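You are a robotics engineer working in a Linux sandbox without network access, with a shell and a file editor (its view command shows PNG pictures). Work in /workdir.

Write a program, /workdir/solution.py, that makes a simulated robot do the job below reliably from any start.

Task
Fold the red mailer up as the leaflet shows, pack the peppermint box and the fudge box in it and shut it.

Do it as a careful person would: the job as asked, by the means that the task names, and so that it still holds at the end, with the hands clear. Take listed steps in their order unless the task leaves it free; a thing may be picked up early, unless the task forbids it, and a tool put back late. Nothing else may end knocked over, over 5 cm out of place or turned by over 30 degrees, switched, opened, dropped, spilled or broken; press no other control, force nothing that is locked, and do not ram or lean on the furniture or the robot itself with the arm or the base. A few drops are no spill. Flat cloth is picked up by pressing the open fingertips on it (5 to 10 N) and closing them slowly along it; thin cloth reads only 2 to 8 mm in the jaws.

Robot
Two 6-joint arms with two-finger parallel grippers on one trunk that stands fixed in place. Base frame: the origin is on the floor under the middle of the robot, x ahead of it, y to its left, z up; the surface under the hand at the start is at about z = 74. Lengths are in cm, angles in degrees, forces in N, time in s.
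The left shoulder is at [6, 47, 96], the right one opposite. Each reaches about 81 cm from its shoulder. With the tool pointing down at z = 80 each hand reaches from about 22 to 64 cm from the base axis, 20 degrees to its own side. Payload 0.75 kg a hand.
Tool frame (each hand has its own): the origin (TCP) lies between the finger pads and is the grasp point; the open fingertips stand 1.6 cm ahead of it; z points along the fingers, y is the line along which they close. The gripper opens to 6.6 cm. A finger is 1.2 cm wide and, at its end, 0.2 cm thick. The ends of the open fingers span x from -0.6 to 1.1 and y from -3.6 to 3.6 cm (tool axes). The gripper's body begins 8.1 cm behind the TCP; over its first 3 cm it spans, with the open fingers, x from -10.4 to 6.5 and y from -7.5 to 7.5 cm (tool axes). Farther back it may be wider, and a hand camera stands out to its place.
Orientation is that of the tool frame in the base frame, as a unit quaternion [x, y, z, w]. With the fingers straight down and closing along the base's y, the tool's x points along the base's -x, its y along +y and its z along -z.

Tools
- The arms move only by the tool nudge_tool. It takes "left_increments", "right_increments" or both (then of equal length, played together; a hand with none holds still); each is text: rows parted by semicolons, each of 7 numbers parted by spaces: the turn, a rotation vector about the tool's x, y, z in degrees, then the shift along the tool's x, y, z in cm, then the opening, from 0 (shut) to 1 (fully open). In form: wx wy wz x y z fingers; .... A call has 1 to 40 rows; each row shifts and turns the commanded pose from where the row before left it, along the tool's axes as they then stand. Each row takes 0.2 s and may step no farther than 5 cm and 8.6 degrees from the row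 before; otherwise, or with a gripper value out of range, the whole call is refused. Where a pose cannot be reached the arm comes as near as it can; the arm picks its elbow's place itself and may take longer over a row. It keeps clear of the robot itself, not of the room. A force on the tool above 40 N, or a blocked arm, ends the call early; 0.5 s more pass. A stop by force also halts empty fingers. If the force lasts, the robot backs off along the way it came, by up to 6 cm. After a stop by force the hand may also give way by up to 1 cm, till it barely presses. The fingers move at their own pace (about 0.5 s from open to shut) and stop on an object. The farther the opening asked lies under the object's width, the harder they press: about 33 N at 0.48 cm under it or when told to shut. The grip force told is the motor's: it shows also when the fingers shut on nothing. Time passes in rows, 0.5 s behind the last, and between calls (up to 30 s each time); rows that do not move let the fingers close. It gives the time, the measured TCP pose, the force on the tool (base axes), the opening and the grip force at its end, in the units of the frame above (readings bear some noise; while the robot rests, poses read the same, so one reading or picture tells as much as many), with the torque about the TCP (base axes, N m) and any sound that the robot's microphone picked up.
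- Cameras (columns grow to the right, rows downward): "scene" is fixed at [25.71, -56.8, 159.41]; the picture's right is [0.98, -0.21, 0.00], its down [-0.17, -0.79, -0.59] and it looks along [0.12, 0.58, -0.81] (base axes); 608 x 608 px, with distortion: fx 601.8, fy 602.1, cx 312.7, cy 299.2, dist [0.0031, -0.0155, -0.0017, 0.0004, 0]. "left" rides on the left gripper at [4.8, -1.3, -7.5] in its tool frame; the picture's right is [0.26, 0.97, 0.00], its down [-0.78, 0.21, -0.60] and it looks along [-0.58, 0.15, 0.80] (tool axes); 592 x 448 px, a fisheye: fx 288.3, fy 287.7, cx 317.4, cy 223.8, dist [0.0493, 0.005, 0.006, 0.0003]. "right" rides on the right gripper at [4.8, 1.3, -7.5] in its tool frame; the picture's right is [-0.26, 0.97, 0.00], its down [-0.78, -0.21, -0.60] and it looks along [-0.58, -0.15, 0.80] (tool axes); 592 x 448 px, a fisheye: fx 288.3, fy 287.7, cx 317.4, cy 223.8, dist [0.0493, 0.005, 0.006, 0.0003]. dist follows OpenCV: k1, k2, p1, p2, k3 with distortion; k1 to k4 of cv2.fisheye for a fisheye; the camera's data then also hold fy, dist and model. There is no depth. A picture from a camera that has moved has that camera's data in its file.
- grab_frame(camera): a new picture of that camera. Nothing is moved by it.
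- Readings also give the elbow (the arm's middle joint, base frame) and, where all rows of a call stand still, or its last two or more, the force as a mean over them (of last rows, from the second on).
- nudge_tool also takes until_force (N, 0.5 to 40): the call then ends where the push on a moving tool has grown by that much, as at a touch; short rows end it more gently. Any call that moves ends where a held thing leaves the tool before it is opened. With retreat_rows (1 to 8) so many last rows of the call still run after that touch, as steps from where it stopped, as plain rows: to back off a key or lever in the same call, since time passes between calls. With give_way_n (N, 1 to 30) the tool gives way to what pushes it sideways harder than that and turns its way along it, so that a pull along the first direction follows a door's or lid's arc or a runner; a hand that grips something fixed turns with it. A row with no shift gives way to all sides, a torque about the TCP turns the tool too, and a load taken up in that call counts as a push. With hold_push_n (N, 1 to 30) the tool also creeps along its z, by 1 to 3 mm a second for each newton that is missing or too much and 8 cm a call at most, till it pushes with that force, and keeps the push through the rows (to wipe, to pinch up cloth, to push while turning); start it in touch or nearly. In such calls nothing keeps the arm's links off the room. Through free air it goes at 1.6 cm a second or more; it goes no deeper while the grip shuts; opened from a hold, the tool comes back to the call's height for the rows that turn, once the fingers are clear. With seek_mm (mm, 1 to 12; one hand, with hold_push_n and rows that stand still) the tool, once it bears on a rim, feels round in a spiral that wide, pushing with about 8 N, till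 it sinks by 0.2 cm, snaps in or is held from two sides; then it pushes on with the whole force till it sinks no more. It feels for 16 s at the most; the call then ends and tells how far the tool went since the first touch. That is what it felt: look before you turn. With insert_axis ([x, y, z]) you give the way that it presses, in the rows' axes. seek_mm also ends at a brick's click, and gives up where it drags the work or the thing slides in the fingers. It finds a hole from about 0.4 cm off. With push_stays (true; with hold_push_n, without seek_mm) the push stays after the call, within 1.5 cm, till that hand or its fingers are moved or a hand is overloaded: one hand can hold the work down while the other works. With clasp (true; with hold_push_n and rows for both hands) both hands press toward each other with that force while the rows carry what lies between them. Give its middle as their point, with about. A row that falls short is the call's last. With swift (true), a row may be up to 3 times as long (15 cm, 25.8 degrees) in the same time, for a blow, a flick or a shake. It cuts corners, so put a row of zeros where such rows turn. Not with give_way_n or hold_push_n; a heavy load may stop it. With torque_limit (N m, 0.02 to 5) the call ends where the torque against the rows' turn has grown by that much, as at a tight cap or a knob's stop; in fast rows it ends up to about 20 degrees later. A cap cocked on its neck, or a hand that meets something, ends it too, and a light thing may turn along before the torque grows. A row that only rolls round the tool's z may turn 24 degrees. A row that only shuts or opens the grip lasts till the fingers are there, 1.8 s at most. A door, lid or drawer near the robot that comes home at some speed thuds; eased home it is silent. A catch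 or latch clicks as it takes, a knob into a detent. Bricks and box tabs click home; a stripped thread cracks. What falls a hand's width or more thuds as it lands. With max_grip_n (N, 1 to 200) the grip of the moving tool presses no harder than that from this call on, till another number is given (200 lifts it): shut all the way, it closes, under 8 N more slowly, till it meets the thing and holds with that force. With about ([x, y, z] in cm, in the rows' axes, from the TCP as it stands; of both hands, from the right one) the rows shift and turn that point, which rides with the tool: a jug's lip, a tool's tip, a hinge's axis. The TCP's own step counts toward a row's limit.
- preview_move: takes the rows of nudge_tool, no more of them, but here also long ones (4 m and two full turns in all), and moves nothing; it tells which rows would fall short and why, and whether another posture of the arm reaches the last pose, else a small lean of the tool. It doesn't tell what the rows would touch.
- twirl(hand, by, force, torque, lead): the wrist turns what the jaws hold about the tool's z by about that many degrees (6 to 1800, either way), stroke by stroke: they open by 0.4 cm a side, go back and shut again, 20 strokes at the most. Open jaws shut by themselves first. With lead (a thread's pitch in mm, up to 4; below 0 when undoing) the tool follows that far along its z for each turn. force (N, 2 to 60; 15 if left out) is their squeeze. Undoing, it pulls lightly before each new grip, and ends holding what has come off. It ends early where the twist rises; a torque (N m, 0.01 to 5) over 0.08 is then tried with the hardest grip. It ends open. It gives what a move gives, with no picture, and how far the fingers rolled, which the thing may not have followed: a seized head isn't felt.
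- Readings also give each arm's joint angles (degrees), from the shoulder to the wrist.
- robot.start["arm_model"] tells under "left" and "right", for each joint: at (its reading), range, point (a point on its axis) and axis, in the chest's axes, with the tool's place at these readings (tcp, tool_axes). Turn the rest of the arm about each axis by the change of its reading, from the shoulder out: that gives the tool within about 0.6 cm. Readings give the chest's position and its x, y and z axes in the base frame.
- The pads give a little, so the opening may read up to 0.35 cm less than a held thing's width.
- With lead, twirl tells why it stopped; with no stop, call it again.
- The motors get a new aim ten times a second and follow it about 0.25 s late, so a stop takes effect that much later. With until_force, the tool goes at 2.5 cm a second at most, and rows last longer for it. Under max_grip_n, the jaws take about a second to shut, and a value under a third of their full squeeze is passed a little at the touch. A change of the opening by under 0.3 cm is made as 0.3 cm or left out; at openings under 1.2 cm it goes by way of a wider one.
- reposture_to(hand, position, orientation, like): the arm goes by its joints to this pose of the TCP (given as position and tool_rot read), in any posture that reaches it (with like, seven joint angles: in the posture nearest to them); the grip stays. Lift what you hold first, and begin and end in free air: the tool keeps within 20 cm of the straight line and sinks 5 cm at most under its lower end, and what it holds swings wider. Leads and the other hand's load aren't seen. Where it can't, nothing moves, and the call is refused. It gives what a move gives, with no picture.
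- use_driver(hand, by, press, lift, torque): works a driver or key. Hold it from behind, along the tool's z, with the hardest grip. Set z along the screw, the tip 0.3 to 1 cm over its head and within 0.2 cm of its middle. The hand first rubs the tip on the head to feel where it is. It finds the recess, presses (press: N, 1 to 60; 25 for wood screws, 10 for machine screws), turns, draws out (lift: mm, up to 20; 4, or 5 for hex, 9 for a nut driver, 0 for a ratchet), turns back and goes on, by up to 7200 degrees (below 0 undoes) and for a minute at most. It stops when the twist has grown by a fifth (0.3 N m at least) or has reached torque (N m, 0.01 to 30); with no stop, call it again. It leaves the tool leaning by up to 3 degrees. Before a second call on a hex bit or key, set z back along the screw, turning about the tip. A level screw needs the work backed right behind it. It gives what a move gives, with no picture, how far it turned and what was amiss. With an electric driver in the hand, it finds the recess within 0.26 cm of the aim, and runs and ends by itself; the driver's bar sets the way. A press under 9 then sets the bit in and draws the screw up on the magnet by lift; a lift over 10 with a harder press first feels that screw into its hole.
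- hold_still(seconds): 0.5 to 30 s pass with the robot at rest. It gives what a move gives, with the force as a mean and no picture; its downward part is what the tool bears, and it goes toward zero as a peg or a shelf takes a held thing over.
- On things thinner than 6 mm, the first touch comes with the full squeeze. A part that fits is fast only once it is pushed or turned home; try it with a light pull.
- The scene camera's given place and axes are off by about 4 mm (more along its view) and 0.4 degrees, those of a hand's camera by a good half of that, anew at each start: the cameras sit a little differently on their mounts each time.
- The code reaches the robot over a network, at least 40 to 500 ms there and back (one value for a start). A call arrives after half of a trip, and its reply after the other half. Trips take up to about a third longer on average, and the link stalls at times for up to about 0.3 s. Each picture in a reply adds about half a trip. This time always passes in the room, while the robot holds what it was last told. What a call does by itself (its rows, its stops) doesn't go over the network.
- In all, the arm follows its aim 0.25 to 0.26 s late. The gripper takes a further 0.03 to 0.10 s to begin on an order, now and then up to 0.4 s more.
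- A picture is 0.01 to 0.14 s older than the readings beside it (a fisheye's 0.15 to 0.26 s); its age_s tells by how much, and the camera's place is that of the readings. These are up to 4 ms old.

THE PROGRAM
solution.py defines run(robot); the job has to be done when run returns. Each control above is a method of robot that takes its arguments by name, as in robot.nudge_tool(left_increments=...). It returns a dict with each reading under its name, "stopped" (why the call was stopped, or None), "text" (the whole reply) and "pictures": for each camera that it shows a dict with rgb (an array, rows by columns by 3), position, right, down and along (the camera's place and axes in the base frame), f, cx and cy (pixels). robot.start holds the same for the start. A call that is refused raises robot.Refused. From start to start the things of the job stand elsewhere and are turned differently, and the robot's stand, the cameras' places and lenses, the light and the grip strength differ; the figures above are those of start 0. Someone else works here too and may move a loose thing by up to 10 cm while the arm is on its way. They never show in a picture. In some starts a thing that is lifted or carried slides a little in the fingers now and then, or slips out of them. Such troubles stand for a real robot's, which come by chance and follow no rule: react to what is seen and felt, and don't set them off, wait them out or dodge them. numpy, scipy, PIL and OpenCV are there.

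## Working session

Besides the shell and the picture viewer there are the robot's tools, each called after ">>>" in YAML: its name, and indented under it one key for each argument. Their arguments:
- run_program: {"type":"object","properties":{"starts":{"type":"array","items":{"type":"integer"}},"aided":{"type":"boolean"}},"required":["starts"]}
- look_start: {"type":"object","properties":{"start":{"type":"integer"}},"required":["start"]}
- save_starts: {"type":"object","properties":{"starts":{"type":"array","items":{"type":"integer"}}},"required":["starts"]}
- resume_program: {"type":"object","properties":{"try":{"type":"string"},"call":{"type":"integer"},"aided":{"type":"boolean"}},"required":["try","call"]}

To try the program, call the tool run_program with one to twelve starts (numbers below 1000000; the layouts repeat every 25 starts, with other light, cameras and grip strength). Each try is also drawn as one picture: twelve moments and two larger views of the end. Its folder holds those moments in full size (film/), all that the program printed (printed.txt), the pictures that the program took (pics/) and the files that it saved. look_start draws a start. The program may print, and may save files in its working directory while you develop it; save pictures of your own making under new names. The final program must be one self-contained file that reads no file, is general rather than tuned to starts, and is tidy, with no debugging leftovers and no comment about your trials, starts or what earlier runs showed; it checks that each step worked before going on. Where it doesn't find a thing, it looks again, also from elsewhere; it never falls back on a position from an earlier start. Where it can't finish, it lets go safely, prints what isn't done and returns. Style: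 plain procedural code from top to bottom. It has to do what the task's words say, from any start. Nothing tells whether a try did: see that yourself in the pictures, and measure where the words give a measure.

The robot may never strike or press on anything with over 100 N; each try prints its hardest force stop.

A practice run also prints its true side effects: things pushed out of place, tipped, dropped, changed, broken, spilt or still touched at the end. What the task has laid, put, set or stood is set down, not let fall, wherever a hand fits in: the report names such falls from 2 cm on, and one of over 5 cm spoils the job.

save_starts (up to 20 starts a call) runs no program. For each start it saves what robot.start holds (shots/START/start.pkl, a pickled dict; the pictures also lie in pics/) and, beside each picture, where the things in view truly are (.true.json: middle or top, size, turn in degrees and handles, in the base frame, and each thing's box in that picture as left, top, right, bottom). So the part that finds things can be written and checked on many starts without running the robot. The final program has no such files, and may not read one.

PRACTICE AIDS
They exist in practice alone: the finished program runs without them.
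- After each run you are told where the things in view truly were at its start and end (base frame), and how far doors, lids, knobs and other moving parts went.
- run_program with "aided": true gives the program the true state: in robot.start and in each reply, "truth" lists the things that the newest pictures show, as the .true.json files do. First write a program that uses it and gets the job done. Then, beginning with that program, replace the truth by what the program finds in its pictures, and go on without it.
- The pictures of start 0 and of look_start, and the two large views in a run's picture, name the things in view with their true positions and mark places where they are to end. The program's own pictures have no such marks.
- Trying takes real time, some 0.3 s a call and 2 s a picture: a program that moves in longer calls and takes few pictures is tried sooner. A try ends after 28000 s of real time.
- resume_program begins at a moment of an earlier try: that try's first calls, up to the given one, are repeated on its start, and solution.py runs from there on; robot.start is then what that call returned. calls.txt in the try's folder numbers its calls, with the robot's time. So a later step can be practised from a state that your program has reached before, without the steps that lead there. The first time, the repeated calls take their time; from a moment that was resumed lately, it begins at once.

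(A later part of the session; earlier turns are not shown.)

```bash
cd /workdir && for s in 7 3 0 13 16; do echo "## $s"; awk '/== ear4 done/{f=1} /== side2 done/{f=0} f' runs/063_start$s/log.txt | grep -E '^(==|rolled|drawn|pinched g|stroked|released|pressed|HEARD|ODD)' | sed -E 's/(rbe|rfe|rw|ro)=-?[0-9]+ //g; s/\|r [^|]*//' | cut -c1-150 | head -16; done
```

```text
## 7
== ear4 done, call 332, t=687 M(0.0,-0.2,0.3,y0,t1) B=86 F=91 lfe=100 lw=1 ri=98 rt=82 |l -4.8,15.3,13.1 e-0.3,0.1,0.1 f12 
rolled M(0.1,-0.3,0.2,y-1,t1) lbe=93 lfe=95 li=55 lo=90 lt=99 lw=1 ri=98 rt=82 |l 0.2,10.1,1.9 e0.2,-0.1,0.4 f17 
ODD 359 {'stopped in row 2 (left hand)': 'the held thing left the tool; the commanded pose is now the measured one'}
drawn M(0.2,-0.4,0.2,y-1,t1) F=91 lbe=90 lfe=90 li=104 lo=90 lt=71 ri=98 rt=82 |l 0.2,9.2,1.4 e0.2,0.0,0.2 f19 
pinched g7 M(0.2,-0.3,0.2,y-1,t1) F=91 lbe=90 lfe=90 li=108 lo=90 lt=70 ri=98 rt=82 |l 0.1,9.4,1.5 e0.1,-0.1,0.3 f12 w1.22 
HEARD 368 click, click
stroked 2 M(0.1,-0.3,0.2,y-1,t1) F=91 lbe=90 lfe=90 li=100 lo=90 lt=80 ri=98 rt=82 |l 0.1,9.6,1.3 e-0.1,0.2,-0.1 f14 w0.88 
released M(0.1,-0.3,0.2,y-1,t1) lbe=90 lfe=90 li=99 lo=90 lt=80 ri=98 rt=82 |l 0.1,9.8,8.6 e-0.2,0.2,-0.4 f9 
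pressed 2 M(0.1,-0.2,0.2,y-1,t1) lbe=90 lfe=90 li=95 lo=90 lt=84 ri=98 rt=82 |l -1.0,9.4,6.8 e0.0,-0.0,-0.1 f18 
pressed 2 M(0.1,-0.2,0.2,y-1,t1) lbe=90 lfe=90 li=89 lo=90 lt=91 ri=98 rt=82 |l -1.0,9.4,6.7 e-0.0,0.0,-0.1 f24 
## 3
== ear4 done, call 346, t=639 M(-0.4,1.0,0.1,y-1,t0) B=86 F=91 lfe=99 lt=1 ri=100 rt=81 |l -4.6,15.2,12.6 e-0.1,0.0,-0.4 f12 
rolled M(-0.1,0.7,0.1,y0,t0) F=91 lbe=93 lfe=95 li=53 lo=90 lt=98 ri=100 rt=80 |l -0.1,9.9,1.9 e-0.1,-0.3,0.4 f17 
ODD 373 {'stopped in row 2 (left hand)': 'the held thing left the tool; the commanded pose is now the measured one'}
drawn M(0.0,0.6,0.2,y-1,t0) F=91 lbe=90 lfe=90 li=103 lo=90 lt=71 ri=100 rt=80 |l 0.0,9.2,1.3 e0.0,0.0,0.1 f18 
pinched g21 M(0.0,0.6,0.2,y-1,t0) F=91 lbe=90 lfe=90 li=109 lo=90 lt=71 ri=100 rt=80 |l 0.0,9.5,1.3 e0.0,0.0,0.1 f12 w0.84 
stroked 0 M(-0.1,0.6,0.2,y-1,t0) F=91 lbe=90 lfe=90 li=108 lo=90 lt=72 ri=100 rt=80 |l -0.0,9.5,1.3 e-0.0,0.0,0.0 f19 w0.84 
stroked 0 M(-0.1,0.6,0.2,y-1,t0) F=91 lbe=90 lfe=90 li=106 lo=90 lt=74 ri=100 rt=80 |l -0.0,9.6,1.3 e-0.0,0.0,-0.0 f22 w0.84 
stroked 0 M(-0.1,0.6,0.2,y-1,t0) F=91 lbe=90 lfe=90 li=103 lo=90 lt=77 ri=100 rt=80 |l -0.0,9.6,1.3 e-0.0,0.0,-0.0 f21 w0.84 
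HEARD 391 click, click
stroked 2 M(-0.1,0.6,0.2,y0,t0) F=91 lbe=90 lfe=90 li=100 lo=90 lt=81 ri=100 rt=80 |l -0.0,9.6,1.2 e0.0,0.0,-0.1 f27 w0.84 
released M(-0.1,0.6,0.2,y0,t0) lbe=90 lfe=90 li=99 lo=90 lt=81 ri=100 rt=80 |l 0.0,9.5,8.7 e-0.3,-0.0,-0.3 f8 
pressed 2 M(-0.1,0.6,0.2,y1,t0) F=91 lbe=90 lfe=90 li=95 lo=90 lt=84 ri=100 rt=80 |l -0.9,9.5,6.8 e0.0,0.0,-0.0 f18 
pressed 2 M(-0.1,0.6,0.2,y1,t0) F=91 lbe=90 lfe=90 li=93 lo=90 lt=88 ri=100 rt=80 |l -0.9,9.5,6.8 e0.0,0.0,-0.0 f22 
## 0
== ear4 done, call 316, t=661 M(-0.6,-0.4,0.1,y-1,t0) B=88 F=90 lfe=100 lt=1 ri=96 rt=84 |l -4.5,15.3,13.1 e-0.1,0.1,0.1 f11 
rolled M(-0.4,-0.5,0.1,y-0,t0) lbe=93 lfe=95 li=54 lo=90 lt=99 ri=96 rt=84 |l 0.2,9.9,1.7 e0.2,-0.3,0.2 f18 
ODD 345 {'stopped in row 1 (left hand)': 'the held thing left the tool; the commanded pose is now the measured one'}
drawn M(-0.2,-0.6,0.2,y-1,t0) F=90 lbe=90 lfe=90 li=107 lo=90 lt=70 ri=97 rt=84 |l 0.2,9.3,1.1 e0.2,0.1,-0.1 f16 
pinched g21 M(-0.2,-0.6,0.2,y-1,t0) F=90 lbe=90 lfe=90 li=110 lo=90 lt=70 ri=97 rt=84 |l 0.3,9.5,1.2 e0.3,0.0,-0.0 f16 w0.83 
stroked 0 M(-0.2,-0.6,0.2,y-1,t0) F=90 lbe=90 lfe=90 li=108 lo=90 lt=72 ri=97 rt=84 |l 0.2,9.5,1.1 e-0.0,0.0,-0.0 f17 w0.83 
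stroked 0 M(-0.2,-0.6,0.2,y-1,t0) F=90 lbe=90 lfe=90 li=105 lo=90 lt=75 ri=97 rt=84 |l 0.3,9.5,1.1 e0.0,-0.0,-0.0 f21 w0.84 
HEARD 357 click, click
stroked 2 M(-0.2,-0.6,0.2,y-1,t0) F=90 lbe=90 lfe=90 li=100 lo=90 lt=80 ri=97 rt=84 |l 0.3,9.5,1.0 e0.0,-0.0,-0.1 f25 w0.84 
released M(-0.0,-0.7,0.2,y-1,t0) lbe=90 lfe=90 li=99 lo=90 lt=80 ri=97 rt=84 |l 0.5,9.5,8.8 e0.2,0.1,-0.2 f8 
pressed 2 M(-0.5,-0.5,0.2,y-0,t0) B=89 lbe=90 lfe=90 li=99 lo=90 lt=80 ri=97 rt=84 |l -0.8,9.2,6.8 e-0.0,-0.0,-0.0 f14 
pressed 2 M(-0.5,-0.5,0.2,y-0,t0) B=89 lbe=90 lfe=90 li=92 lo=90 lt=89 ri=97 rt=84 |l -0.9,9.2,6.7 e-0.0,0.0,-0.1 f21 
## 13
== ear4 done, call 331, t=625 M(-0.9,-0.3,0.1,y-3,t0) B=87 F=91 lbe=88 lfe=99 ri=98 rt=83 |l -4.8,15.2,13.2 e-0.3,-0.0,0.2 f12 
rolled M(-0.6,-0.4,0.1,y-2,t0) F=91 lbe=93 lfe=95 li=53 lo=90 lt=99 ri=98 rt=83 |l 0.2,10.0,1.9 e0.2,-0.2,0.4 f16 
ODD 358 {'stopped in row 2 (left hand)': 'the held thing left the tool; the commanded pose is now the measured one'}
drawn M(-0.4,-0.5,0.1,y-2,t0) F=91 lbe=90 lfe=90 li=103 lo=90 lt=71 ri=98 rt=83 |l 0.3,9.3,1.4 e0.3,0.1,0.2 f15 
pinched g5 M(-0.4,-0.5,0.2,y-2,t0) F=91 lbe=90 lfe=90 li=109 lo=90 lt=71 ri=98 rt=83 |l 0.2,9.6,1.4 e0.2,0.1,0.2 f8 w0.92 
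stroked 0 M(-0.4,-0.5,0.2,y-2,t0) F=91 lbe=90 lfe=90 li=103 lo=90 lt=78 ri=98 rt=83 |l 0.3,9.6,1.3 e0.0,0.0,-0.1 f12 w0.88 
HEARD 369 click, click
stroked 2 M(-0.4,-0.5,0.2,y-2,t0) F=91 lbe=90 lfe=90 li=100 lo=90 lt=80 ri=98 rt=83 |l 0.2,9.6,1.1 e-0.1,0.0,-0.2 f16 w0.90 
released M(-0.5,-0.4,0.2,y-2,t0) lbe=90 lfe=90 li=99 lo=90 lt=80 ri=98 rt=83 |l 0.3,9.7,8.8 e-0.0,0.1,-0.2 f8 
pressed 2 M(-0.7,-0.5,0.2,y-1,t0) F=90 lbe=90 lfe=90 li=99 lo=90 lt=80 ri=98 rt=82 |l -0.8,9.3,7.0 e-0.0,0.0,-0.0 f10 
pressed 2 M(-0.7,-0.4,0.2,y-1,t0) F=90 lbe=90 lfe=90 li=98 lo=90 lt=81 ri=98 rt=82 |l -0.8,9.3,6.9 e0.0,-0.0,-0.0 f17 
## 16
== ear4 done, call 339, t=628 M(-1.3,0.9,0.1,y-0,t0) B=88 F=90 lfe=100 ri=95 rt=85 |l -4.4,15.4,13.0 e0.1,0.2,0.0 f13 
rolled M(-0.9,0.6,0.2,y-1,t0) lbe=93 lfe=94 li=54 lo=90 lt=99 ri=96 rt=85 |l 0.2,10.0,1.8 e0.2,-0.2,0.3 f15 
drawn M(-0.9,0.6,0.1,y-1,t0) F=90 lbe=90 lfe=90 li=102 lo=90 lt=72 ri=96 rt=84 |l 0.2,9.3,1.4 e0.2,0.1,0.2 f12 
pinched g8 M(-0.9,0.6,0.1,y-1,t0) F=90 lbe=90 lfe=90 li=107 lo=90 lt=70 ri=96 rt=84 |l 0.2,9.4,1.4 e0.2,-0.1,0.2 f9 w1.22 
stroked 0 M(-0.9,0.6,0.1,y-1,t0) F=90 lbe=90 lfe=90 li=108 lo=90 lt=70 ri=96 rt=84 |l 0.3,9.5,1.1 e0.0,0.1,-0.3 f16 w1.06 
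HEARD 376 click, click
stroked 2 M(-1.0,0.7,0.2,y-1,t0) F=90 lbe=90 lfe=90 li=99 lo=90 lt=81 ri=96 rt=85 |l 0.1,9.7,0.4 e-0.1,0.1,-0.7 f20 w0.90 
released M(-0.9,0.7,0.1,y-1,t0) lbe=90 lfe=90 li=98 lo=90 lt=81 ri=96 rt=84 |l 0.3,9.8,8.5 e0.0,0.2,-0.5 f8 
pressed 2 M(-1.0,0.6,0.1,y0,t0) F=90 lbe=90 lfe=90 li=94 lo=90 lt=86 ri=96 rt=84 |l -1.0,9.3,6.7 e0.0,0.0,-0.1 f16 
pressed 2 M(-1.0,0.6,0.1,y0,t0) F=90 lbe=90 lfe=90 li=92 lo=90 lt=88 ri=96 rt=84 |l -1.0,9.3,6.7 e-0.0,-0.0,-0.0 f21 
```

```bash
cd /workdir && for r in 063 062; do for s in 7 3 0 13 16 8 11 22; do echo "## $r $s: $(grep -E '^(tipped)' runs/${r}_start$s/log.txt | tail -1 | cut -c1-50)"; grep -E '^(carried|over|== back|pinched M.*F=[1-3][0-9] L)' runs/${r}_start$s/log.txt | sed -E 's/(lbe|rbe|lw|lt|lo|li)=-?[0-9]+ //g; s/\|r [^|]*//' | cut -c1-130 | head -4; done; break; done; awk '/== ear2 done/{f=1} f' runs/063_start22/log.txt | grep -v ^posture | cut -c1-200
```

```text
## 063 7: tipped 47 M(1.8,0.2,4.6,y0,t42) B=40 F=1 L=1 lbe=1
pinched M(1.8,0.2,4.4,y0,t42) B=40 F=14 L=2 |l -4.3,1.6,11.1 e0.3,0.2,-0.1 f11 w0.26 
carried M(0.5,-0.1,0.5,y0,t3) B=21 F=140 lfe=-7 rfe=-7 |l -2.4,1.2,2.9 e0.1,-0.2,0.6 f27 w0.21 
carried M(0.0,0.1,0.2,y0,t1) B=25 F=87 lfe=-1 rfe=-1 |l -5.8,1.4,3.8 e-0.0,0.0,-0.1 f21 w0.18 
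== back done, call 238, t=512 M(0.2,-0.3,0.5,y-0,t3) B=89 F=84 lfe=-1 rfe=104 |l 3.8,9.7,3.3 e0.1,-0.1,0.3 f5 w0.18 
## 063 3: tipped 46 M(2.0,0.7,4.6,y-0,t45) B=40 F=1 L=5 lbe=
pinched M(1.8,0.8,4.4,y1,t41) B=37 F=16 L=4 |l -4.5,1.4,11.1 e0.3,-0.0,0.2 f12 w0.25 
carried M(0.4,0.7,0.5,y1,t3) B=22 F=140 lfe=-6 rfe=-6 |l -2.3,1.2,3.1 e0.2,-0.2,0.7 f26 w0.23 
carried M(0.2,1.0,0.2,y1,t0) B=26 F=88 lfe=-1 rfe=-1 |l -5.6,1.5,3.8 e0.2,0.1,-0.1 f18 w0.17 
== back done, call 250, t=480 M(0.1,0.7,0.1,y1,t0) B=88 F=82 lfe=-1 rfe=104 |l 3.6,9.6,3.0 e0.0,0.1,-0.1 f7 w0.17 
## 063 0: tipped 46 M(1.3,-0.3,4.5,y-1,t45) B=42 F=1 L=3 lbe
pinched M(1.1,-0.3,4.3,y0,t43) B=39 F=14 L=3 |l -4.4,1.4,11.1 e0.4,0.0,0.2 f16 w0.25 
carried M(-0.1,-0.4,0.4,y-1,t2) B=19 F=141 lfe=-7 rfe=-7 |l -2.4,1.1,2.9 e0.1,-0.3,0.6 f25 w0.23 
carried M(-0.5,-0.1,0.2,y0,t0) B=24 F=87 lfe=-1 rfe=-1 |l -5.8,1.4,3.9 e0.0,-0.0,-0.0 f19 w0.18 
== back done, call 220, t=479 M(-0.4,-0.3,0.1,y-0,t0) B=89 F=83 lfe=-1 rfe=104 |l 3.4,9.5,3.3 e0.2,-0.1,0.3 f8 w0.18 
## 063 13: tipped 45 M(1.1,-0.3,4.4,y-1,t42) B=40 F=1 L=2 lbe
pinched M(0.9,-0.4,4.2,y-1,t41) B=38 F=16 L=2 |l -4.5,1.6,10.6 e0.5,0.2,-0.2 f14 w0.25 
carried M(0.5,-0.7,0.6,y0,t4) B=23 F=140 lfe=-6 rfe=-6 |l -2.2,1.1,3.0 e0.3,-0.3,0.6 f18 w0.22 
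carried M(-0.5,-0.3,0.3,y-1,t1) B=26 F=87 lfe=-1 rfe=-1 |l -5.7,1.4,3.7 e0.1,0.0,-0.2 f18 w0.18 
== back done, call 239, t=470 M(-0.8,-0.2,0.1,y-1,t0) B=88 F=82 lfe=-1 rfe=104 |l 3.3,9.6,3.2 e0.1,0.0,0.1 f10 w0.18 
## 063 16: tipped 46 M(1.0,0.8,4.6,y0,t45) B=41 F=1 L=4 lbe=9
pinched M(0.9,0.8,4.4,y0,t43) B=39 F=13 L=4 |l -4.5,1.4,11.1 e0.3,0.0,0.1 f16 w0.29 
carried M(-0.5,0.7,0.4,y1,t2) B=21 F=140 lfe=-5 rfe=-5 |l -2.4,1.1,3.0 e0.1,-0.3,0.6 f23 w0.26 
carried M(-0.6,0.9,0.2,y1,t0) B=26 F=88 lfe=-1 rfe=-1 |l -5.7,1.3,3.8 e0.1,-0.1,-0.1 f17 w0.20 
== back done, call 242, t=472 M(-0.6,0.9,0.1,y1,t0) B=88 F=82 lfe=-1 rfe=104 |l 3.2,9.4,3.3 e0.1,-0.3,0.2 f7 w0.20 
## 063 8: tipped 45 M(1.0,-0.0,4.6,y-0,t43) B=41 F=1 L=1 lbe
pinched M(1.0,-0.0,4.6,y-0,t44) B=42 F=13 L=2 |l -4.3,1.2,11.1 e0.7,-0.2,0.3 f6 w0.25 
carried M(0.3,-0.0,0.7,y-1,t6) B=27 F=140 lfe=-6 rfe=-6 |l -2.3,1.1,3.1 e0.1,-0.3,0.8 f21 w0.22 
carried M(-0.2,0.4,0.4,y-1,t2) B=32 F=86 lfe=-1 rfe=-1 |l -5.5,1.4,3.7 e0.3,0.0,-0.2 f17 w0.19 
== back done, call 225, t=514 M(-0.5,-0.3,0.1,y-1,t0) B=88 F=81 lfe=-1 rfe=104 |l 3.4,9.6,3.2 e0.2,0.0,0.1 f8 w0.19 
## 063 11: tipped 44 M(1.7,-0.3,4.6,y-0,t41) B=39 F=1 L=2 lbe
pinched M(1.6,-0.2,4.4,y-0,t41) B=38 F=17 L=2 |l -4.6,1.2,10.7 e0.6,-0.2,0.1 f5 w0.23 
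carried M(1.5,-0.4,0.6,y0,t5) B=27 F=139 lfe=-5 rfe=-5 |l -2.3,1.1,2.9 e0.2,-0.3,0.6 f20 w0.21 
carried M(0.5,0.0,0.4,y0,t2) B=32 F=86 lfe=-1 rfe=-1 |l -5.6,1.4,3.7 e0.2,-0.0,-0.2 f18 w0.18 
== back done, call 213, t=453 M(0.3,-0.4,0.2,y-1,t0) B=89 F=79 lfe=-1 rfe=104 |l 2.9,9.6,3.2 e0.0,-0.2,0.2 f6 w0.18 
## 063 22: tipped 48 M(1.4,0.2,5.5,y0,t46) B=38 F=1 L=6 T=1 l
pinched M(1.1,0.3,5.1,y0,t42) B=35 F=17 L=7 |l -4.0,1.6,11.2 e0.5,0.2,-0.1 f8 w0.23 
carried M(0.7,0.0,0.7,y0,t6) B=25 F=139 lfe=-5 rfe=-5 |l -2.4,1.2,2.8 e0.1,-0.2,0.5 f21 w0.21 
carried M(-0.5,0.3,0.6,y0,t5) B=31 F=83 lfe=-1 rfe=-1 |l -5.6,1.5,3.8 e0.2,0.1,-0.1 f18 w0.18 
== ear2 done, call 180, t=371 M(-0.4,-0.3,0.2,y-1,t0) lbe=101 rbe=101 |l 4.8,13.0,14.1 e0.1,-0.0,0.1 f11 |r 4.7,-12.9,14.3 e-0.0,0.1,0.3 f7 
pinched M(-0.4,-0.3,0.2,y0,t0) lbe=101 rbe=91 |l -4.2,3.1,0.5 e0.0,0.1,-0.0 f12 |r 8.7,-9.6,2.9 e0.0,-0.1,0.1 f21 w0.20 
raised M(-0.4,-0.2,0.4,y0,t2) B=78 F=2 lbe=101 rbe=90 |l -4.3,3.1,0.6 e0.0,0.1,0.0 f11 |r 3.5,-9.5,4.3 e0.3,0.0,0.9 f4 w0.18 
tipped 48 M(1.4,0.2,5.5,y0,t46) B=38 F=1 L=6 T=1 lbe=101 rbe=89 |l -10.6,1.5,14.6 e0.1,0.1,-0.3 f6 |r 9.3,-9.1,3.8 e0.5,0.4,1.0 f20 w0.18 
pinched M(1.1,0.3,5.1,y0,t42) B=35 F=17 L=7 rbe=89 |l -4.0,1.6,11.2 e0.5,0.2,-0.1 f8 w0.23 |r 9.2,-9.1,3.7 e0.5,0.4,1.0 f14 w0.18 
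carried M(0.7,0.0,0.7,y0,t6) B=25 F=139 lbe=101 lfe=-5 rbe=89 rfe=-5 |l -2.4,1.2,2.8 e0.1,-0.2,0.5 f21 w0.21 |r 2.9,-35.1,12.0 e-0.1,0.2,0.3 f10 
carried M(-0.5,0.3,0.6,y0,t5) B=31 F=83 lbe=101 lfe=-1 rbe=89 rfe=-1 |l -5.6,1.5,3.8 e0.2,0.1,-0.1 f18 w0.18 |r -3.2,-31.3,12.4 e-0.0,0.2,0.7 f4 
== front done, call 218, t=515 M(-0.5,0.1,0.7,y1,t5) B=32 F=83 lbe=101 lfe=-1 rbe=89 rfe=-1 |l -5.7,1.1,4.0 e0.1,-0.0,0.0 f2 w0.18 |r -3.1,-31.3,12.5 e0.0,0.1,0.8 f3 
fit 0.83 [36.7  2.8  9. ] M(-1.3,-0.7,y2) F=89/82 B=30/32
swept M(-1.2,-0.8,0.9,y2,t7) B=33 F=81 lbe=101 lfe=-1 lo=1 rbe=89 rfe=116 |l -6.4,0.1,4.4 e0.2,-0.2,0.5 f4 w0.18 |r -4.2,-6.4,4.0 e0.9,0.1,1.0 f13 
clamped M(-1.5,-1.3,1.0,y-5,t6) B=33 F=82 lbe=101 lfe=-1 rbe=89 rfe=128 ro=1 |l -6.5,0.1,4.5 e0.1,-0.3,0.5 f5 w0.26 |r -5.4,-6.0,3.7 e0.1,0.5,0.7 f9 w3.96 
RETRY front ear
fit 0.83 [36.2  1.5 10.3] M(-0.4,-1.1,y-1) F=88/81 B=32/33 rfe=0/71
swept M(0.6,2.7,1.8,y21,t8) B=34 F=88 lbe=100 lfe=-2 li=1 lo=2 lt=1 rbe=89 rfe=71 |l -4.4,2.0,5.1 e1.5,0.4,1.2 f18 w0.58 |r -3.6,-8.6,2.9 e1.4,-2.1,-0.1 f34 
clamped M(0.3,1.7,1.5,y8,t8) B=34 F=81 lbe=100 lfe=-1 li=1 lo=2 lt=1 rbe=89 rfe=71 |l -5.0,2.1,4.9 e0.9,0.4,1.0 f21 w0.29 |r -4.0,-8.9,2.4 e1.5,-2.4,-0.6 f23 
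RETRY front ear
fit 0.90 [36.1  2.8 12.1] M(-0.5,-1.6,y-1) F=87/87 B=36/34 rfe=0/71
swept M(0.5,2.2,1.8,y23,t7) B=34 F=93 lbe=100 lfe=-2 li=1 lo=3 lt=1 rbe=89 rfe=71 ro=-1 |l -4.4,1.2,4.8 e1.6,0.7,0.8 f22 w0.70 |r -3.4,-9.2,2.7 e1.6,-2.7,-0.3 f35 
clamped M(0.0,1.3,1.4,y11,t6) B=34 F=86 lbe=100 lfe=-1 li=1 lo=2 lt=1 rbe=89 rfe=71 |l -5.2,1.2,4.6 e0.9,0.7,0.6 f23 w0.39 |r -3.6,-9.6,2.2 e1.8,-3.1,-0.8 f27 
RETRY front ear
TROUBLE back the right front ear does not fold
at trouble M(-0.4,-1.3,2.7,y-1,t10) B=34 F=87 lbe=100 lfe=-1 li=3 lo=2 lt=4 rbe=89 rfe=71 |l -5.6,0.0,5.3 e0.4,-0.5,1.3 f3 w0.18 |r -5.3,-11.7,13.8 e0.1,-0.2,-0.2 f9 
```

```bash
cd /workdir && grep -n -A32 'def square_walls' src_062/f_fold.py | cut -c1-160; for s in 0 13 16 7 3; do echo "## $s"; awk '/== wings done/{f=1} f' runs/063_start$s/log.txt | grep -v ^posture | cut -c1-210; done
```

```text
295:def square_walls(hand):
296-    """While the other hand clamps the first side wall: pushes the front wall upright, then takes the back ear again."""
297-    s, R = SIDE[hand], leaning(hand, 25, 0, 90)
298-    back_off(hand, 7)
299-    S['fold'].update({'front': 83, 'back': 83})
300-    move(**{hand: stance((-8.5, s * 8, 14), R, 1, -s)})
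301-    check(hand, 'front', 'back')
302-    before = stance((-8, s * 3.5, 4.5), R, 0.75, -s)
303-    move(**{hand: before})
304-    move(step=0.3, **{hand: shifted(before, [2.1, 0, 0])})
305-    look('scene', hand); state('front pushed')
306-    move(**{hand: [before, shifted(before, [0, s * 3, 7])]})
307-    S['fold']['front'] = 90
308-    right_back_wall(hand)
309-
310-
311-def seat_side(hand):
312-    """Strokes the inner wall down so that its tabs enter the slots, then presses on the wall's top till they click."""
313-    S['clicks'] = 0
314-    grip = shifted(where(hand), 0)
315-    for squeeze, push in ((10, 12), (10, 18), (10, 24), (7, 24)):
316-        move(step=0.05, squeeze=squeeze, **{hand: pressing(hand, -push * UP)})
317-        wait(0.5)
318-        look('scene'); state('pushed %d g%.0f' % (S['clicks'], S['reading'][hand + '_grip_force']))
319-        if S['clicks'] or where(hand)[0][2] < grip[0][2] - 0.45:
320-            break
321-    move(**{hand: pressing(hand, 0 * UP)})
322-    top = A([0.3, where(hand)[0][1] - SIDE[hand] * 0.1, 6.75])
323-    move(squeeze=200, **{hand: shifted(aimed(hand), 0, opening=0.5)})
324-    move(step=1, **{hand: stance(top + 2 * UP, grip[1], 0.5)})
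325-    look('scene'); state('released')
326-    move(**{hand: stance(top + 2 * UP, grip[1], 0.04)})
327-    settle(hand, tries=2)
## 0
== wings done, call 518, t=1075 M(-0.2,-0.8,0.1,y-1,t0) B=90 L=-1 T=79 lw=103 rw=101 |l 4.3,18.2,15.9 e-0.2,0.2,-0.0 f10 |r 4.5,-18.0,16.2 e0.0,-0.0,0.3 f10 
fit 0.89 [39.5 -0.3 -3.4] M(-0.4,-0.7,y-1) F=90/90 B=89/nan T=72/79
pinched M(-0.4,-0.4,0.1,y-1,t0) p(2.4,-0.1,1.1,y-93,t0) f(1.3,-0.9,2.9,y90,t0) B=90 F=90 L=-1 T=79 lw=103 rw=101 |l -1.3,9.6,3.7 e-0.1,0.2,-0.3 f6 w0.84 |r 4.5,-17.8,16.4 e0.0,-0.0,0.6 f6 
fit 0.87 [37.7  0.3  0.9] M(-0.6,-0.5,y-1) F=90/nan B=89/nan L=2/-1 T=72/79
fit 0.87 [37.7  0.2 -0.9] M(-0.5,-0.5,y1) F=90/nan B=89/nan T=78/nan
lid seen -0 M(-0.5,-0.5,0.1,y1,t0) p(2.2,-0.1,1.1,y-92,t0) f(1.3,-0.9,2.9,y91,t0) lw=103 rw=100 |l -1.6,16.8,8.9 e-0.3,0.0,-0.1 f3 |r -0.3,-16.8,9.1 e0.2,0.1,0.1 f5 
squeezed M(-0.5,-0.5,0.1,y1,t0) p(2.2,-0.1,1.1,y-92,t0) f(1.3,-0.9,2.9,y91,t0) B=91 L=7 T=115 lw=103 rw=100 |l 2.9,1.6,15.4 e-0.0,0.1,-0.1 f13 w3.66 |r -0.4,-16.8,8.9 e0.1,0.1,-0.1 f4 
swung M(-0.1,-0.4,0.1,y-0,t0) f(1.5,-0.8,2.9,y91,t0) F=90 L=75 T=115 lw=103 rw=100 |l -3.8,1.6,8.3 e-0.4,0.1,-0.4 f7 w2.40 |r -0.4,-16.9,8.8 e0.1,0.1,-0.2 f3 
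opened M(0.2,-0.4,0.1,y-0,t0) f(1.8,-0.8,2.9,y91,t0) F=90 L=74 T=102 lw=103 rw=100 |l -5.2,1.5,8.8 e0.4,-0.0,0.2 f13 |r -0.4,-16.8,8.8 e0.0,0.1,-0.2 f2 
pressed M(0.2,-0.4,0.1,y-0,t0) f(1.8,-0.8,2.9,y91,t0) F=89 L=92 T=88 lw=103 rw=100 |l -5.4,1.8,6.1 e0.1,0.2,0.1 f16 |r -0.4,-16.9,8.8 e0.0,0.1,-0.2 f3 
fit 0.88 [38.3  0.2 -0.7] M(-0.5,-0.4,y-0) F=90/89 B=89/91 L=86/85 T=90/94
lid seen 86 M(-0.5,-0.4,0.1,y-0,t0) f(1.1,-0.9,2.9,y91,t0) B=91 F=89 L=85 T=94 lw=103 rw=100 |l -4.6,18.1,18.2 e0.0,0.1,0.2 f10 |r -1.7,-17.1,9.2 e0.0,-0.0,0.2 f12 
== shut done, call 559, t=1170 M(-0.5,-0.4,0.1,y-0,t0) f(1.1,-0.9,2.9,y91,t0) B=91 F=89 L=85 T=94 lw=103 rw=100 |l -4.6,18.1,18.2 e-0.0,0.2,0.2 f10 |r -1.7,-17.1,9.3 e0.0,-0.0,0.3 f10 
BAD shut L=85 
## 13
== wings done, call 530, t=992 M(-0.2,-0.3,0.1,y-2,t0) B=90 T=78 lw=103 rw=100 |l 4.8,18.0,15.8 e-0.1,-0.0,-0.1 f11 |r 4.9,-17.8,15.9 e0.0,0.2,-0.0 f14 
fit 0.78 [40.7 -0.4 -3.8] M(-0.7,-0.4,y-1) F=90/90 B=88/90 L=1/-1 T=76/78
pinched M(-0.7,-0.5,0.2,y-0,t0) p(2.2,-1.1,1.2,y90,t0) f(1.2,-0.6,2.9,y91,t0) B=90 F=90 T=78 lw=103 rw=100 |l -1.1,9.6,3.9 e0.1,0.1,-0.1 f9 w0.85 |r 4.6,-18.0,16.1 e-0.1,0.1,0.2 f8 
fit 0.70 [37.9  0.1  2.2] M(-0.8,-0.2,y-1) F=90/90 B=88/nan L=2/-1 T=76/nan
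fit 0.79 [37.9 -0.   1. ] M(-0.8,-0.1,y0) F=90/nan B=88/nan T=78/nan
lid seen 1 M(-0.8,-0.1,0.1,y0,t0) p(2.1,-0.7,1.1,y90,t0) f(1.1,-0.3,2.9,y91,t0) lw=103 rw=100 |l -1.2,17.0,9.0 e-0.1,-0.1,0.0 f3 |r -0.4,-16.7,9.1 e0.2,0.2,0.1 f6 
squeezed M(-0.2,-1.2,0.1,y-6,t0) p(2.6,-2.0,1.1,y85,t0) f(1.7,-1.5,2.9,y86,t0) B=91 L=9 T=115 lw=103 rw=100 |l 3.3,1.5,15.4 e0.3,0.0,-0.1 f11 w3.83 |r -0.6,-16.8,8.9 e0.0,0.1,-0.1 f4 
swung M(-0.2,-1.2,0.1,y-5,t0) f(1.7,-1.5,2.9,y86,t0) F=90 L=74 T=115 lw=103 rw=99 |l -3.2,1.8,8.1 e0.1,0.3,-0.6 f6 w3.13 |r -0.7,-16.8,8.8 e-0.0,0.1,-0.2 f3 
opened M(-0.4,-1.1,0.1,y-5,t0) f(1.5,-1.4,2.9,y86,t0) F=89 L=77 T=100 lw=103 rw=99 |l -4.3,2.0,8.5 e0.4,0.2,-0.3 f12 |r -0.7,-16.8,8.8 e-0.1,0.1,-0.2 f3 
pressed M(-0.3,-1.2,0.1,y-5,t0) f(1.6,-1.5,2.9,y86,t0) F=89 L=92 T=88 lw=103 rw=99 |l -4.3,1.8,6.4 e0.5,0.0,0.3 f20 |r -0.7,-16.8,8.7 e-0.1,0.1,-0.3 f2 
fit 0.67 [38.6 -1.1 -3.8] M(-0.9,-0.2,y-0) F=90/89 B=88/91 L=88/84 T=90/95
lid seen 88 M(-0.9,-0.2,0.1,y-0,t0) f(1.0,-0.3,2.9,y91,t0) B=91 F=89 L=84 T=95 lw=103 rw=99 |l -6.4,18.7,18.2 e-0.1,0.1,0.2 f12 |r -0.3,-15.9,9.2 e0.0,0.1,0.2 f14 
== shut done, call 571, t=1078 M(-0.9,-0.2,0.1,y-0,t0) f(1.0,-0.3,2.9,y91,t0) B=91 F=89 L=84 T=95 lw=103 rw=99 |l -6.4,18.8,18.2 e-0.2,0.1,0.2 f10 |r -0.4,-15.9,9.2 e-0.0,0.1,0.2 f12 
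BAD shut L=84 
## 16
== wings done, call 536, t=989 M(-1.0,0.5,0.1,y2,t0) B=90 F=90 L=-1 T=76 lw=103 rw=100 |l 4.2,18.1,15.9 e-0.0,0.1,-0.0 f11 |r 4.1,-17.9,16.1 e-0.1,0.1,0.2 f12 
fit 0.88 [40.  -0.1  0.1] M(-1.2,0.7,y-0) F=90/nan B=89/nan L=2/-1 T=69/76
pinched M(-1.2,0.9,0.1,y-1,t0) p(1.6,0.6,1.1,y90,t0) f(1.0,1.2,2.9,y-91,t0) B=90 F=90 L=-1 T=76 lw=103 rw=100 |l -1.1,9.7,4.1 e0.1,0.2,0.1 f6 w0.87 |r 3.2,-18.0,16.3 e-0.2,0.0,0.4 f7 
fit 0.85 [37.7  0.1  0. ] M(-0.9,0.7,y1) F=90/90 B=89/nan L=-1/-1 T=69/76
fit 0.86 [37.7 -0.3 -1. ] M(-0.9,1.1,y2) F=90/90 B=89/90 T=78/nan
lid seen 1 M(-0.9,1.1,0.1,y2,t0) f(1.2,1.4,2.9,y-89,t0) B=90 F=90 L=-1 lw=103 rw=99 |l -1.6,17.3,8.9 e-0.2,0.0,-0.1 f3 |r -0.9,-16.7,8.8 e-0.2,-0.0,-0.2 f7 
squeezed M(-0.8,0.9,0.1,y1,t0) f(1.3,1.3,2.9,y-89,t0) B=90 F=90 L=7 T=115 lw=103 rw=99 |l 3.1,1.6,15.5 e0.3,0.1,0.1 f21 w3.52 |r -1.1,-16.7,8.6 e-0.4,-0.0,-0.4 f4 
swung M(-0.6,0.7,0.1,y1,t0) f(1.6,1.1,2.9,y-89,t0) B=91 F=90 L=72 T=115 lw=103 rw=99 |l -3.7,1.3,8.3 e-0.2,-0.2,-0.3 f6 w2.91 |r -1.2,-16.7,8.5 e-0.5,-0.1,-0.5 f3 
opened M(-0.6,0.8,0.1,y1,t0) f(1.5,1.2,2.9,y-89,t0) B=91 F=90 L=71 T=103 lw=103 rw=99 |l -4.8,1.3,8.9 e0.5,-0.0,0.1 f13 |r -1.2,-16.7,8.5 e-0.6,-0.1,-0.5 f3 
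pressed M(-0.6,0.8,0.1,y1,t0) f(1.5,1.2,2.9,y-89,t0) B=91 F=89 L=92 T=88 lw=103 rw=99 |l -4.9,1.4,6.1 e0.3,0.1,0.0 f16 |r -1.2,-16.7,8.5 e-0.6,-0.1,-0.5 f2 
fit 0.82 [38.  -0.6 -1.3] M(-0.9,1.1,y1) F=90/89 B=89/91 L=89/86 T=90/93
lid seen 89 M(-0.9,1.1,0.1,y1,t0) f(1.2,1.5,2.9,y-89,t0) B=91 F=89 L=86 T=93 lw=103 rw=99 |l -4.1,18.4,18.5 e0.3,0.1,0.5 f12 w6.38 |r -1.0,-16.7,9.6 e0.2,-0.0,0.6 f13 
== shut done, call 577, t=1074 M(-0.9,1.1,0.1,y1,t0) f(1.2,1.5,2.9,y-89,t0) B=91 F=89 L=86 T=93 lw=103 rw=99 |l -4.2,18.4,18.5 e0.2,0.1,0.5 f10 w6.38 |r -1.0,-16.8,9.6 e0.2,-0.1,0.6 f11 
## 7
== wings done, call 527, t=1089 M(0.6,-0.3,0.1,y-1,t0) B=90 L=-1 T=80 lw=103 rw=101 |l 4.5,18.2,15.7 e-0.3,0.2,-0.1 f11 |r 4.8,-18.1,16.0 e0.0,-0.1,0.2 f12 
fit 0.89 [40.3  0.1 -3.2] M(0.1,-0.4,y0) F=90/90 B=87/90 L=4/-1 T=73/80
pinched M(0.2,-0.4,0.1,y0,t0) p(3.2,-0.4,1.1,y-90,t0) f(2.1,-0.6,2.9,y91,t0) B=90 F=90 L=-1 T=80 lw=103 rw=101 |l -0.9,9.5,4.1 e0.3,0.0,0.1 f6 w0.86 |r 4.5,-18.2,16.2 e-0.1,-0.2,0.3 f6 
fit 0.84 [37.6 -0.1  1.2] M(-0.1,-0.3,y-1) F=90/90 B=87/nan L=8/-1 T=73/80
fit 0.80 [37.6 -0.4 -0.8] M(-0.1,-0.1,y1) F=90/90 B=87/nan L=5/-1 T=78/nan
lid seen 5 M(-0.1,-0.1,0.1,y1,t0) f(1.9,-0.2,2.9,y92,t0) F=90 lw=103 rw=100 |l -1.7,17.4,8.8 e-0.5,0.0,-0.2 f3 |r -0.3,-16.7,9.1 e0.1,0.1,0.1 f5 
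squeezed M(-0.1,-0.1,0.1,y1,t0) f(1.9,-0.3,2.9,y92,t0) B=90 L=8 T=115 lw=103 rw=100 |l 2.8,1.7,15.8 e0.1,0.2,0.4 f21 w3.28 |r -0.5,-16.8,8.9 e-0.1,0.0,-0.1 f3 
swung M(0.9,-0.3,0.1,y-0,t0) f(2.8,-0.5,2.9,y91,t0) B=91 F=90 L=69 T=115 lw=103 rw=100 |l -3.3,1.4,9.0 e-0.1,-0.1,-0.1 f6 w2.60 |r -0.6,-16.8,8.8 e-0.2,0.0,-0.2 f3 
opened M(0.8,-0.3,0.1,y1,t0) f(2.8,-0.5,2.9,y91,t0) B=91 F=90 L=66 T=105 lw=103 rw=100 |l -4.3,1.1,10.0 e0.6,-0.2,0.6 f14 |r -0.6,-16.8,8.8 e-0.2,0.0,-0.2 f2 
pressed M(0.8,-0.3,0.1,y1,t0) f(2.8,-0.5,2.9,y91,t0) B=91 F=89 L=91 T=88 lw=103 rw=100 |l -4.8,1.5,6.2 e0.2,0.1,0.1 f12 |r -0.6,-16.8,8.7 e-0.2,-0.0,-0.3 f3 
fit 0.65 [38.5 -0.7 -1.3] M(-0.1,-0.0,y1) F=90/89 B=87/91 L=92/91 T=90/89
lid seen 92 M(-0.1,-0.0,0.1,y1,t0) f(1.9,-0.2,2.9,y91,t0) B=91 F=89 L=91 T=89 lw=103 rw=100 |l -4.9,18.4,18.4 e0.2,0.2,0.4 f13 w6.34 |r -1.6,-16.6,9.4 e0.1,0.1,0.4 f13 
== shut done, call 568, t=1182 M(-0.1,-0.0,0.1,y1,t0) f(1.9,-0.2,2.9,y91,t0) B=91 F=89 L=91 T=89 lw=103 rw=100 |l -4.9,18.5,18.4 e0.1,0.2,0.4 f11 w6.34 |r -1.7,-16.6,9.3 e0.0,0.1,0.3 f11 
## 3
== wings done, call 551, t=1013 M(0.3,0.6,0.1,y0,t0) B=90 T=79 lw=103 rw=101 |l 4.7,18.1,15.8 e-0.1,0.1,-0.1 f11 |r 4.7,-18.1,16.1 e-0.1,-0.1,0.2 f12 
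fit 0.84 [40.1  0.1 -1.4] M(0.0,0.5,y0) F=90/90 B=88/nan L=2/-1 T=73/79
pinched M(-0.1,0.6,0.2,y0,t0) p(2.8,0.7,1.2,y91,t0) f(1.7,0.4,2.9,y-89,t0) B=90 F=90 T=79 lw=103 rw=100 |l -1.1,9.6,4.0 e0.1,0.1,-0.0 f15 w0.86 |r 4.4,-18.2,16.3 e-0.1,-0.2,0.5 f8 
fit 0.90 [38.   0.5  1.9] M(-0.1,0.6,y-1) F=90/90 B=88/nan L=5/-1 T=73/nan
fit 0.82 [38.   0.1  0.1] M(-0.1,1.0,y1) F=90/nan B=88/nan L=3/-1 T=78/nan
lid seen 3 M(-0.1,1.0,0.1,y1,t0) p(2.7,1.1,1.1,y92,t0) f(1.6,0.7,2.9,y-88,t0) lw=103 rw=100 |l -1.6,16.9,8.9 e-0.2,0.0,-0.1 f5 |r -0.6,-16.7,8.9 e-0.1,-0.1,-0.1 f4 
ODD 572 {'stopped in row 3 (left hand)': 'the held thing left the tool; the commanded pose is now the measured one'}
squeezed M(0.2,0.4,0.1,y-1,t0) p(3.0,0.4,1.1,y90,t0) f(1.9,0.1,2.9,y-90,t0) B=91 L=12 T=115 lw=103 rw=100 |l 2.4,1.5,15.1 e-0.4,0.0,-0.3 f19 w3.65 |r -0.8,-16.7,8.7 e0.0,-0.0,-0.0 f2 
swung M(0.6,0.5,0.1,y-1,t0) f(2.2,0.1,2.9,y-91,t0) F=90 L=72 T=115 lw=103 rw=100 |l -3.6,1.8,8.8 e-0.3,0.3,-0.0 f7 w2.03 |r -0.7,-16.6,8.7 e0.0,0.0,0.0 f2 
opened M(0.6,0.6,0.1,y-1,t0) f(2.2,0.2,2.9,y-91,t0) F=90 L=72 T=103 lw=103 rw=100 |l -5.3,2.1,9.3 e0.2,0.3,0.2 f15 |r -0.7,-16.6,8.7 e0.1,0.0,0.0 f1 
pressed M(0.6,0.6,0.1,y-1,t0) f(2.2,0.2,2.9,y-91,t0) F=89 L=91 T=88 lw=103 rw=100 |l -5.3,2.1,6.2 e0.1,0.3,0.1 f12 |r -0.7,-16.6,8.7 e0.1,0.0,0.0 f0 
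fit 0.72 [38.7 -0.2 -2.5] M(-0.1,0.9,y2) F=90/89 B=88/91 L=91/91 T=90/88
lid seen 91 M(-0.1,0.9,0.1,y2,t0) f(1.5,0.6,2.9,y-88,t0) B=91 F=89 L=91 T=88 lw=103 rw=100 |l -6.0,18.4,18.4 e-0.4,0.2,0.4 f10 |r -1.0,-16.6,9.2 e-0.0,0.0,0.2 f13 
== shut done, call 592, t=1096 M(-0.1,0.9,0.1,y2,t0) f(1.5,0.6,2.9,y-88,t0) B=91 F=89 L=91 T=88 lw=103 rw=100 |l -6.0,18.4,18.4 e-0.5,0.3,0.4 f9 |r -1.0,-16.7,9.3 e-0.0,0.0,0.3 f10 
```

```bash
cd /workdir && for s in 0 13 16 7 3; do echo "## $s"; awk '/== pack2 done/{f=1} /== flap done/{f=0} f' runs/063_start$s/log.txt | grep -E '^(fit|turned)' | cut -c1-110; done; cat fake.py | head -70
```

```text
## 0
fit 0.95 [39.3 -0.2 -2.8] M(-0.5,-0.5,y-0) F=90/91 B=89/89
turned M(-0.3,-0.5,0.1,y-0,t0) B=89 F=91 T=139 lw=-2 |l 4.1,6.2,15.2 e-0.1,-0.2,0.1 f15 w0.19 |r -1.2,-9.6,3.9
fit 0.90 [39.3 -0.2 -2.8] M(-0.5,-0.6,y-0) F=90/91 B=89/90 L=4/0 T=72/79
## 13
fit 0.79 [39.5 -0.1 -3.9] M(0.1,-0.6,y-0) F=90/91 B=88/89 L=2/-1
turned M(0.1,-0.6,0.1,y-0,t0) B=89 F=91 T=141 lw=-5 |l 4.5,6.3,15.6 e0.3,-0.1,0.4 f15 w0.18 |r -0.2,-9.6,3.9 e
fit 0.88 [40.3 -0.5 -2.8] M(-0.8,-0.2,y-1) F=90/91 B=88/90 T=76/78
## 16
fit 0.82 [39.   0.  -2.1] M(-0.3,0.8,y1) F=90/91 B=89/89 L=-1/-1
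turned M(-0.2,0.8,0.3,y1,t1) B=90 F=91 L=2 T=138 |l 4.2,6.2,15.3 e0.1,-0.2,0.2 f14 w0.21 |r -0.3,-9.5,4.0 e0.3
fit 0.90 [39.7  0.  -1.9] M(-0.9,0.7,y-0) F=90/91 B=89/90 L=6/1 T=69/76
## 7
fit 0.84 [39.7 -0.  -2. ] M(0.1,-0.2,y0) F=90/91 B=87/89 L=4/-1 T=-5/-0
turned M(0.3,-0.3,0.2,y-1,t1) F=91 L=-1 T=140 |l 4.5,6.1,15.3 e-0.2,-0.3,0.1 f17 w0.18 |r -1.0,-9.7,4.1 e0.5,-
fit 0.91 [39.8  0.  -2.4] M(0.2,-0.3,y-1) F=90/90 B=87/89 L=6/-1 T=73/80
## 3
fit 0.90 [39.8  0.2 -1.8] M(0.0,0.6,y1) F=90/91 B=88/89 L=1/-1 T=-1/0
turned M(0.1,0.7,0.2,y1,t0) F=91 L=-1 T=142 lw=-3 |l 4.7,6.3,15.4 e0.3,-0.1,0.2 f16 w0.17 |r -0.7,-9.6,4.1 e0.
fit 0.92 [39.9  0.  -1.3] M(0.1,0.8,y0) F=90/91 B=88/89 L=4/-1 T=73/79
"""kinematic dry run of the steps: python errors, joint limits, platform clearance"""
import sys,os; os.makedirs('/tmp/fk',exist_ok=True)
from off import *
import solution as M
os.chdir('/tmp/fk'); open('log.txt','w')
class Fake:
    Refused=KeyError
    def __init__(s,n):
        s.start=pickle.load(open(f'/workdir/shots/{n}/start.pkl','rb')); s.n=0; s.t=0; s.w={h:6.6 for h in HANDS}
        s.pose={h:(A(s.start[h+'_position'],float),Rot.from_quat(s.start[h+'_tool_rot']).as_matrix()) for h in HANDS}; s.worst={}
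    def rep(s):
        r=dict(stopped=None,text='',clock=s.t)
        for h in HANDS:
            p,R=chain(h,S['arm'][h]['aim'])[:2]
            r.update({h+'_position':p,h+'_tool_rot':Rot.from_matrix(R).as_quat(),h+'_width':s.w[h],h+'_wrist_force':[0,0,0],h+'_grip_force':0})
        return r
    def nudge_tool(s,**k):
        for h in HANDS:
            if h+'_increments' in k:
                rows=k[h+'_increments'].split(';'); s.w[h]=float(rows[-1].split()[-1])*6.6; n=len(rows)
        s.t+=0.2*n+0.8; return s.rep()
    def hold_still(s,seconds): s.t+=seconds; return s.rep()
    def grab_frame(s,camera): return s.rep()
_row=M.row_to; LOG=[]
def row_to(hand,q,opening,push):
    st=stance_of(hand,q); st=(st[0],st[1],round(opening,1),push); o=aimed(other(hand)); LOG.append((hand,q.copy(),st,dict(S['fold']),mailer_place(),(o[0],o[1],round(o[2],1)),sys._getframe(2).f_code.co_name if sys._getframe(2).f_code.co_name!='move' else sys._getframe(3).f_code.co_name))
    return _row(hand,q,opening,push)
M.row_to=row_to
M.look=lambda *n:[]; M.pinches=lambda h,l:True
def refit(views,creases,choices):
    for c in choices:
        k=next(iter(c[0]))
        if 'outer' in k: S['fold'].update(side_creases(k.split()[0],SEQ.pop(0))); S['clicks']=2*(S['fold'][k]==90)
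        elif k.endswith('back ear'): S['fold'][k]=100
        elif k=='lid': S['fold']['lid']=LID.pop(0)
    return True
M.refit=refit; M.scan=lambda v,c:S['fold'].update(floor=43,back=43)
SEQ=[]; LID=[]
def platform(st,place):
    L=grip_points(st[2])[0][::7] if st[2] not in GP else GP[st[2]]; GP[st[2]]=L
    B=(L@st[1].T+st[0])@rz(place[2]).T+[*place[:2],74]; return np.maximum(B[:,0]-17,B[:,2]-83).min()
GP={}
def report(name):
    out=''
    for h in HANDS:
        L=[l for l in LOG if l[0]==h]
        if not L: continue
        Q=A([l[1] for l in L])/RAD; jump=np.abs(np.diff(Q,axis=0)).max() if len(Q)>1 else 0
        out+=f" {h[0]}: lo{np.round(Q.min(0)).astype(int)[[1,3,4,5]]} hi{np.round(Q.max(0)).astype(int)[[1,3,4,5]]} jump{jump:.0f} plat{min(platform(l[2],l[4]) for l in L):.1f}"
    ap=min([(apart(l[2],l[5]),l[6]) for l in LOG[::4]] or [(0,'')]); print('%-7s t=%4.0f'%(name,S['robot'].t),out,'apart %.1f %s'%ap)
    if name in sys.argv:
        seen={}; keepf=S['fold']
        for l in LOG[::2]:
            S['fold']=l[3]; m=margin(l[0],l[2],skip=4,body=0)
            if m<seen.get((l[0],l[6]),(0.8,))[0]: seen[l[0],l[6]]=(m,np.round(l[2][0],1),clear(l[0],l[2]))
        S['fold']=keepf
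        for k,v in seen.items(): print('    ',k,'%.1f'%v[0],*v[1:])
    LOG.clear()
if __name__=='__main__':
    set_up(Fake(3)); place_mailer(*true_place(3)); S['sweets']={'peppermint box':A([49,42,1.6]),'fudge box':A([49,-42,1.6])}
    M.sight=lambda name,v,o,a,span:(0.1,A([0.,0,0])); M.holds=lambda h,n:True
    M.sight_on_table=lambda name,v:(0.1,A([49,42 if name[0]=='p' else -42,1.6]))
    _w=M.width; M.width=lambda h:3.0 if 'shut'==CUR else _w(h)
    for name,(_,step,*args) in list(zip(NAMES,STEPS))[1:]:
        CUR=name; SEQ[:]=[FLAT,STANDING,HALF_ROLLED,CLOSED,CLOSED]; LID[:]=[0,30,80,90]
        try: step(*args)
        except Trouble as e: print('TROUBLE',name,e)
        report(name)
    print(os.popen('grep -E "RETRY|posture" log.txt').read())
```

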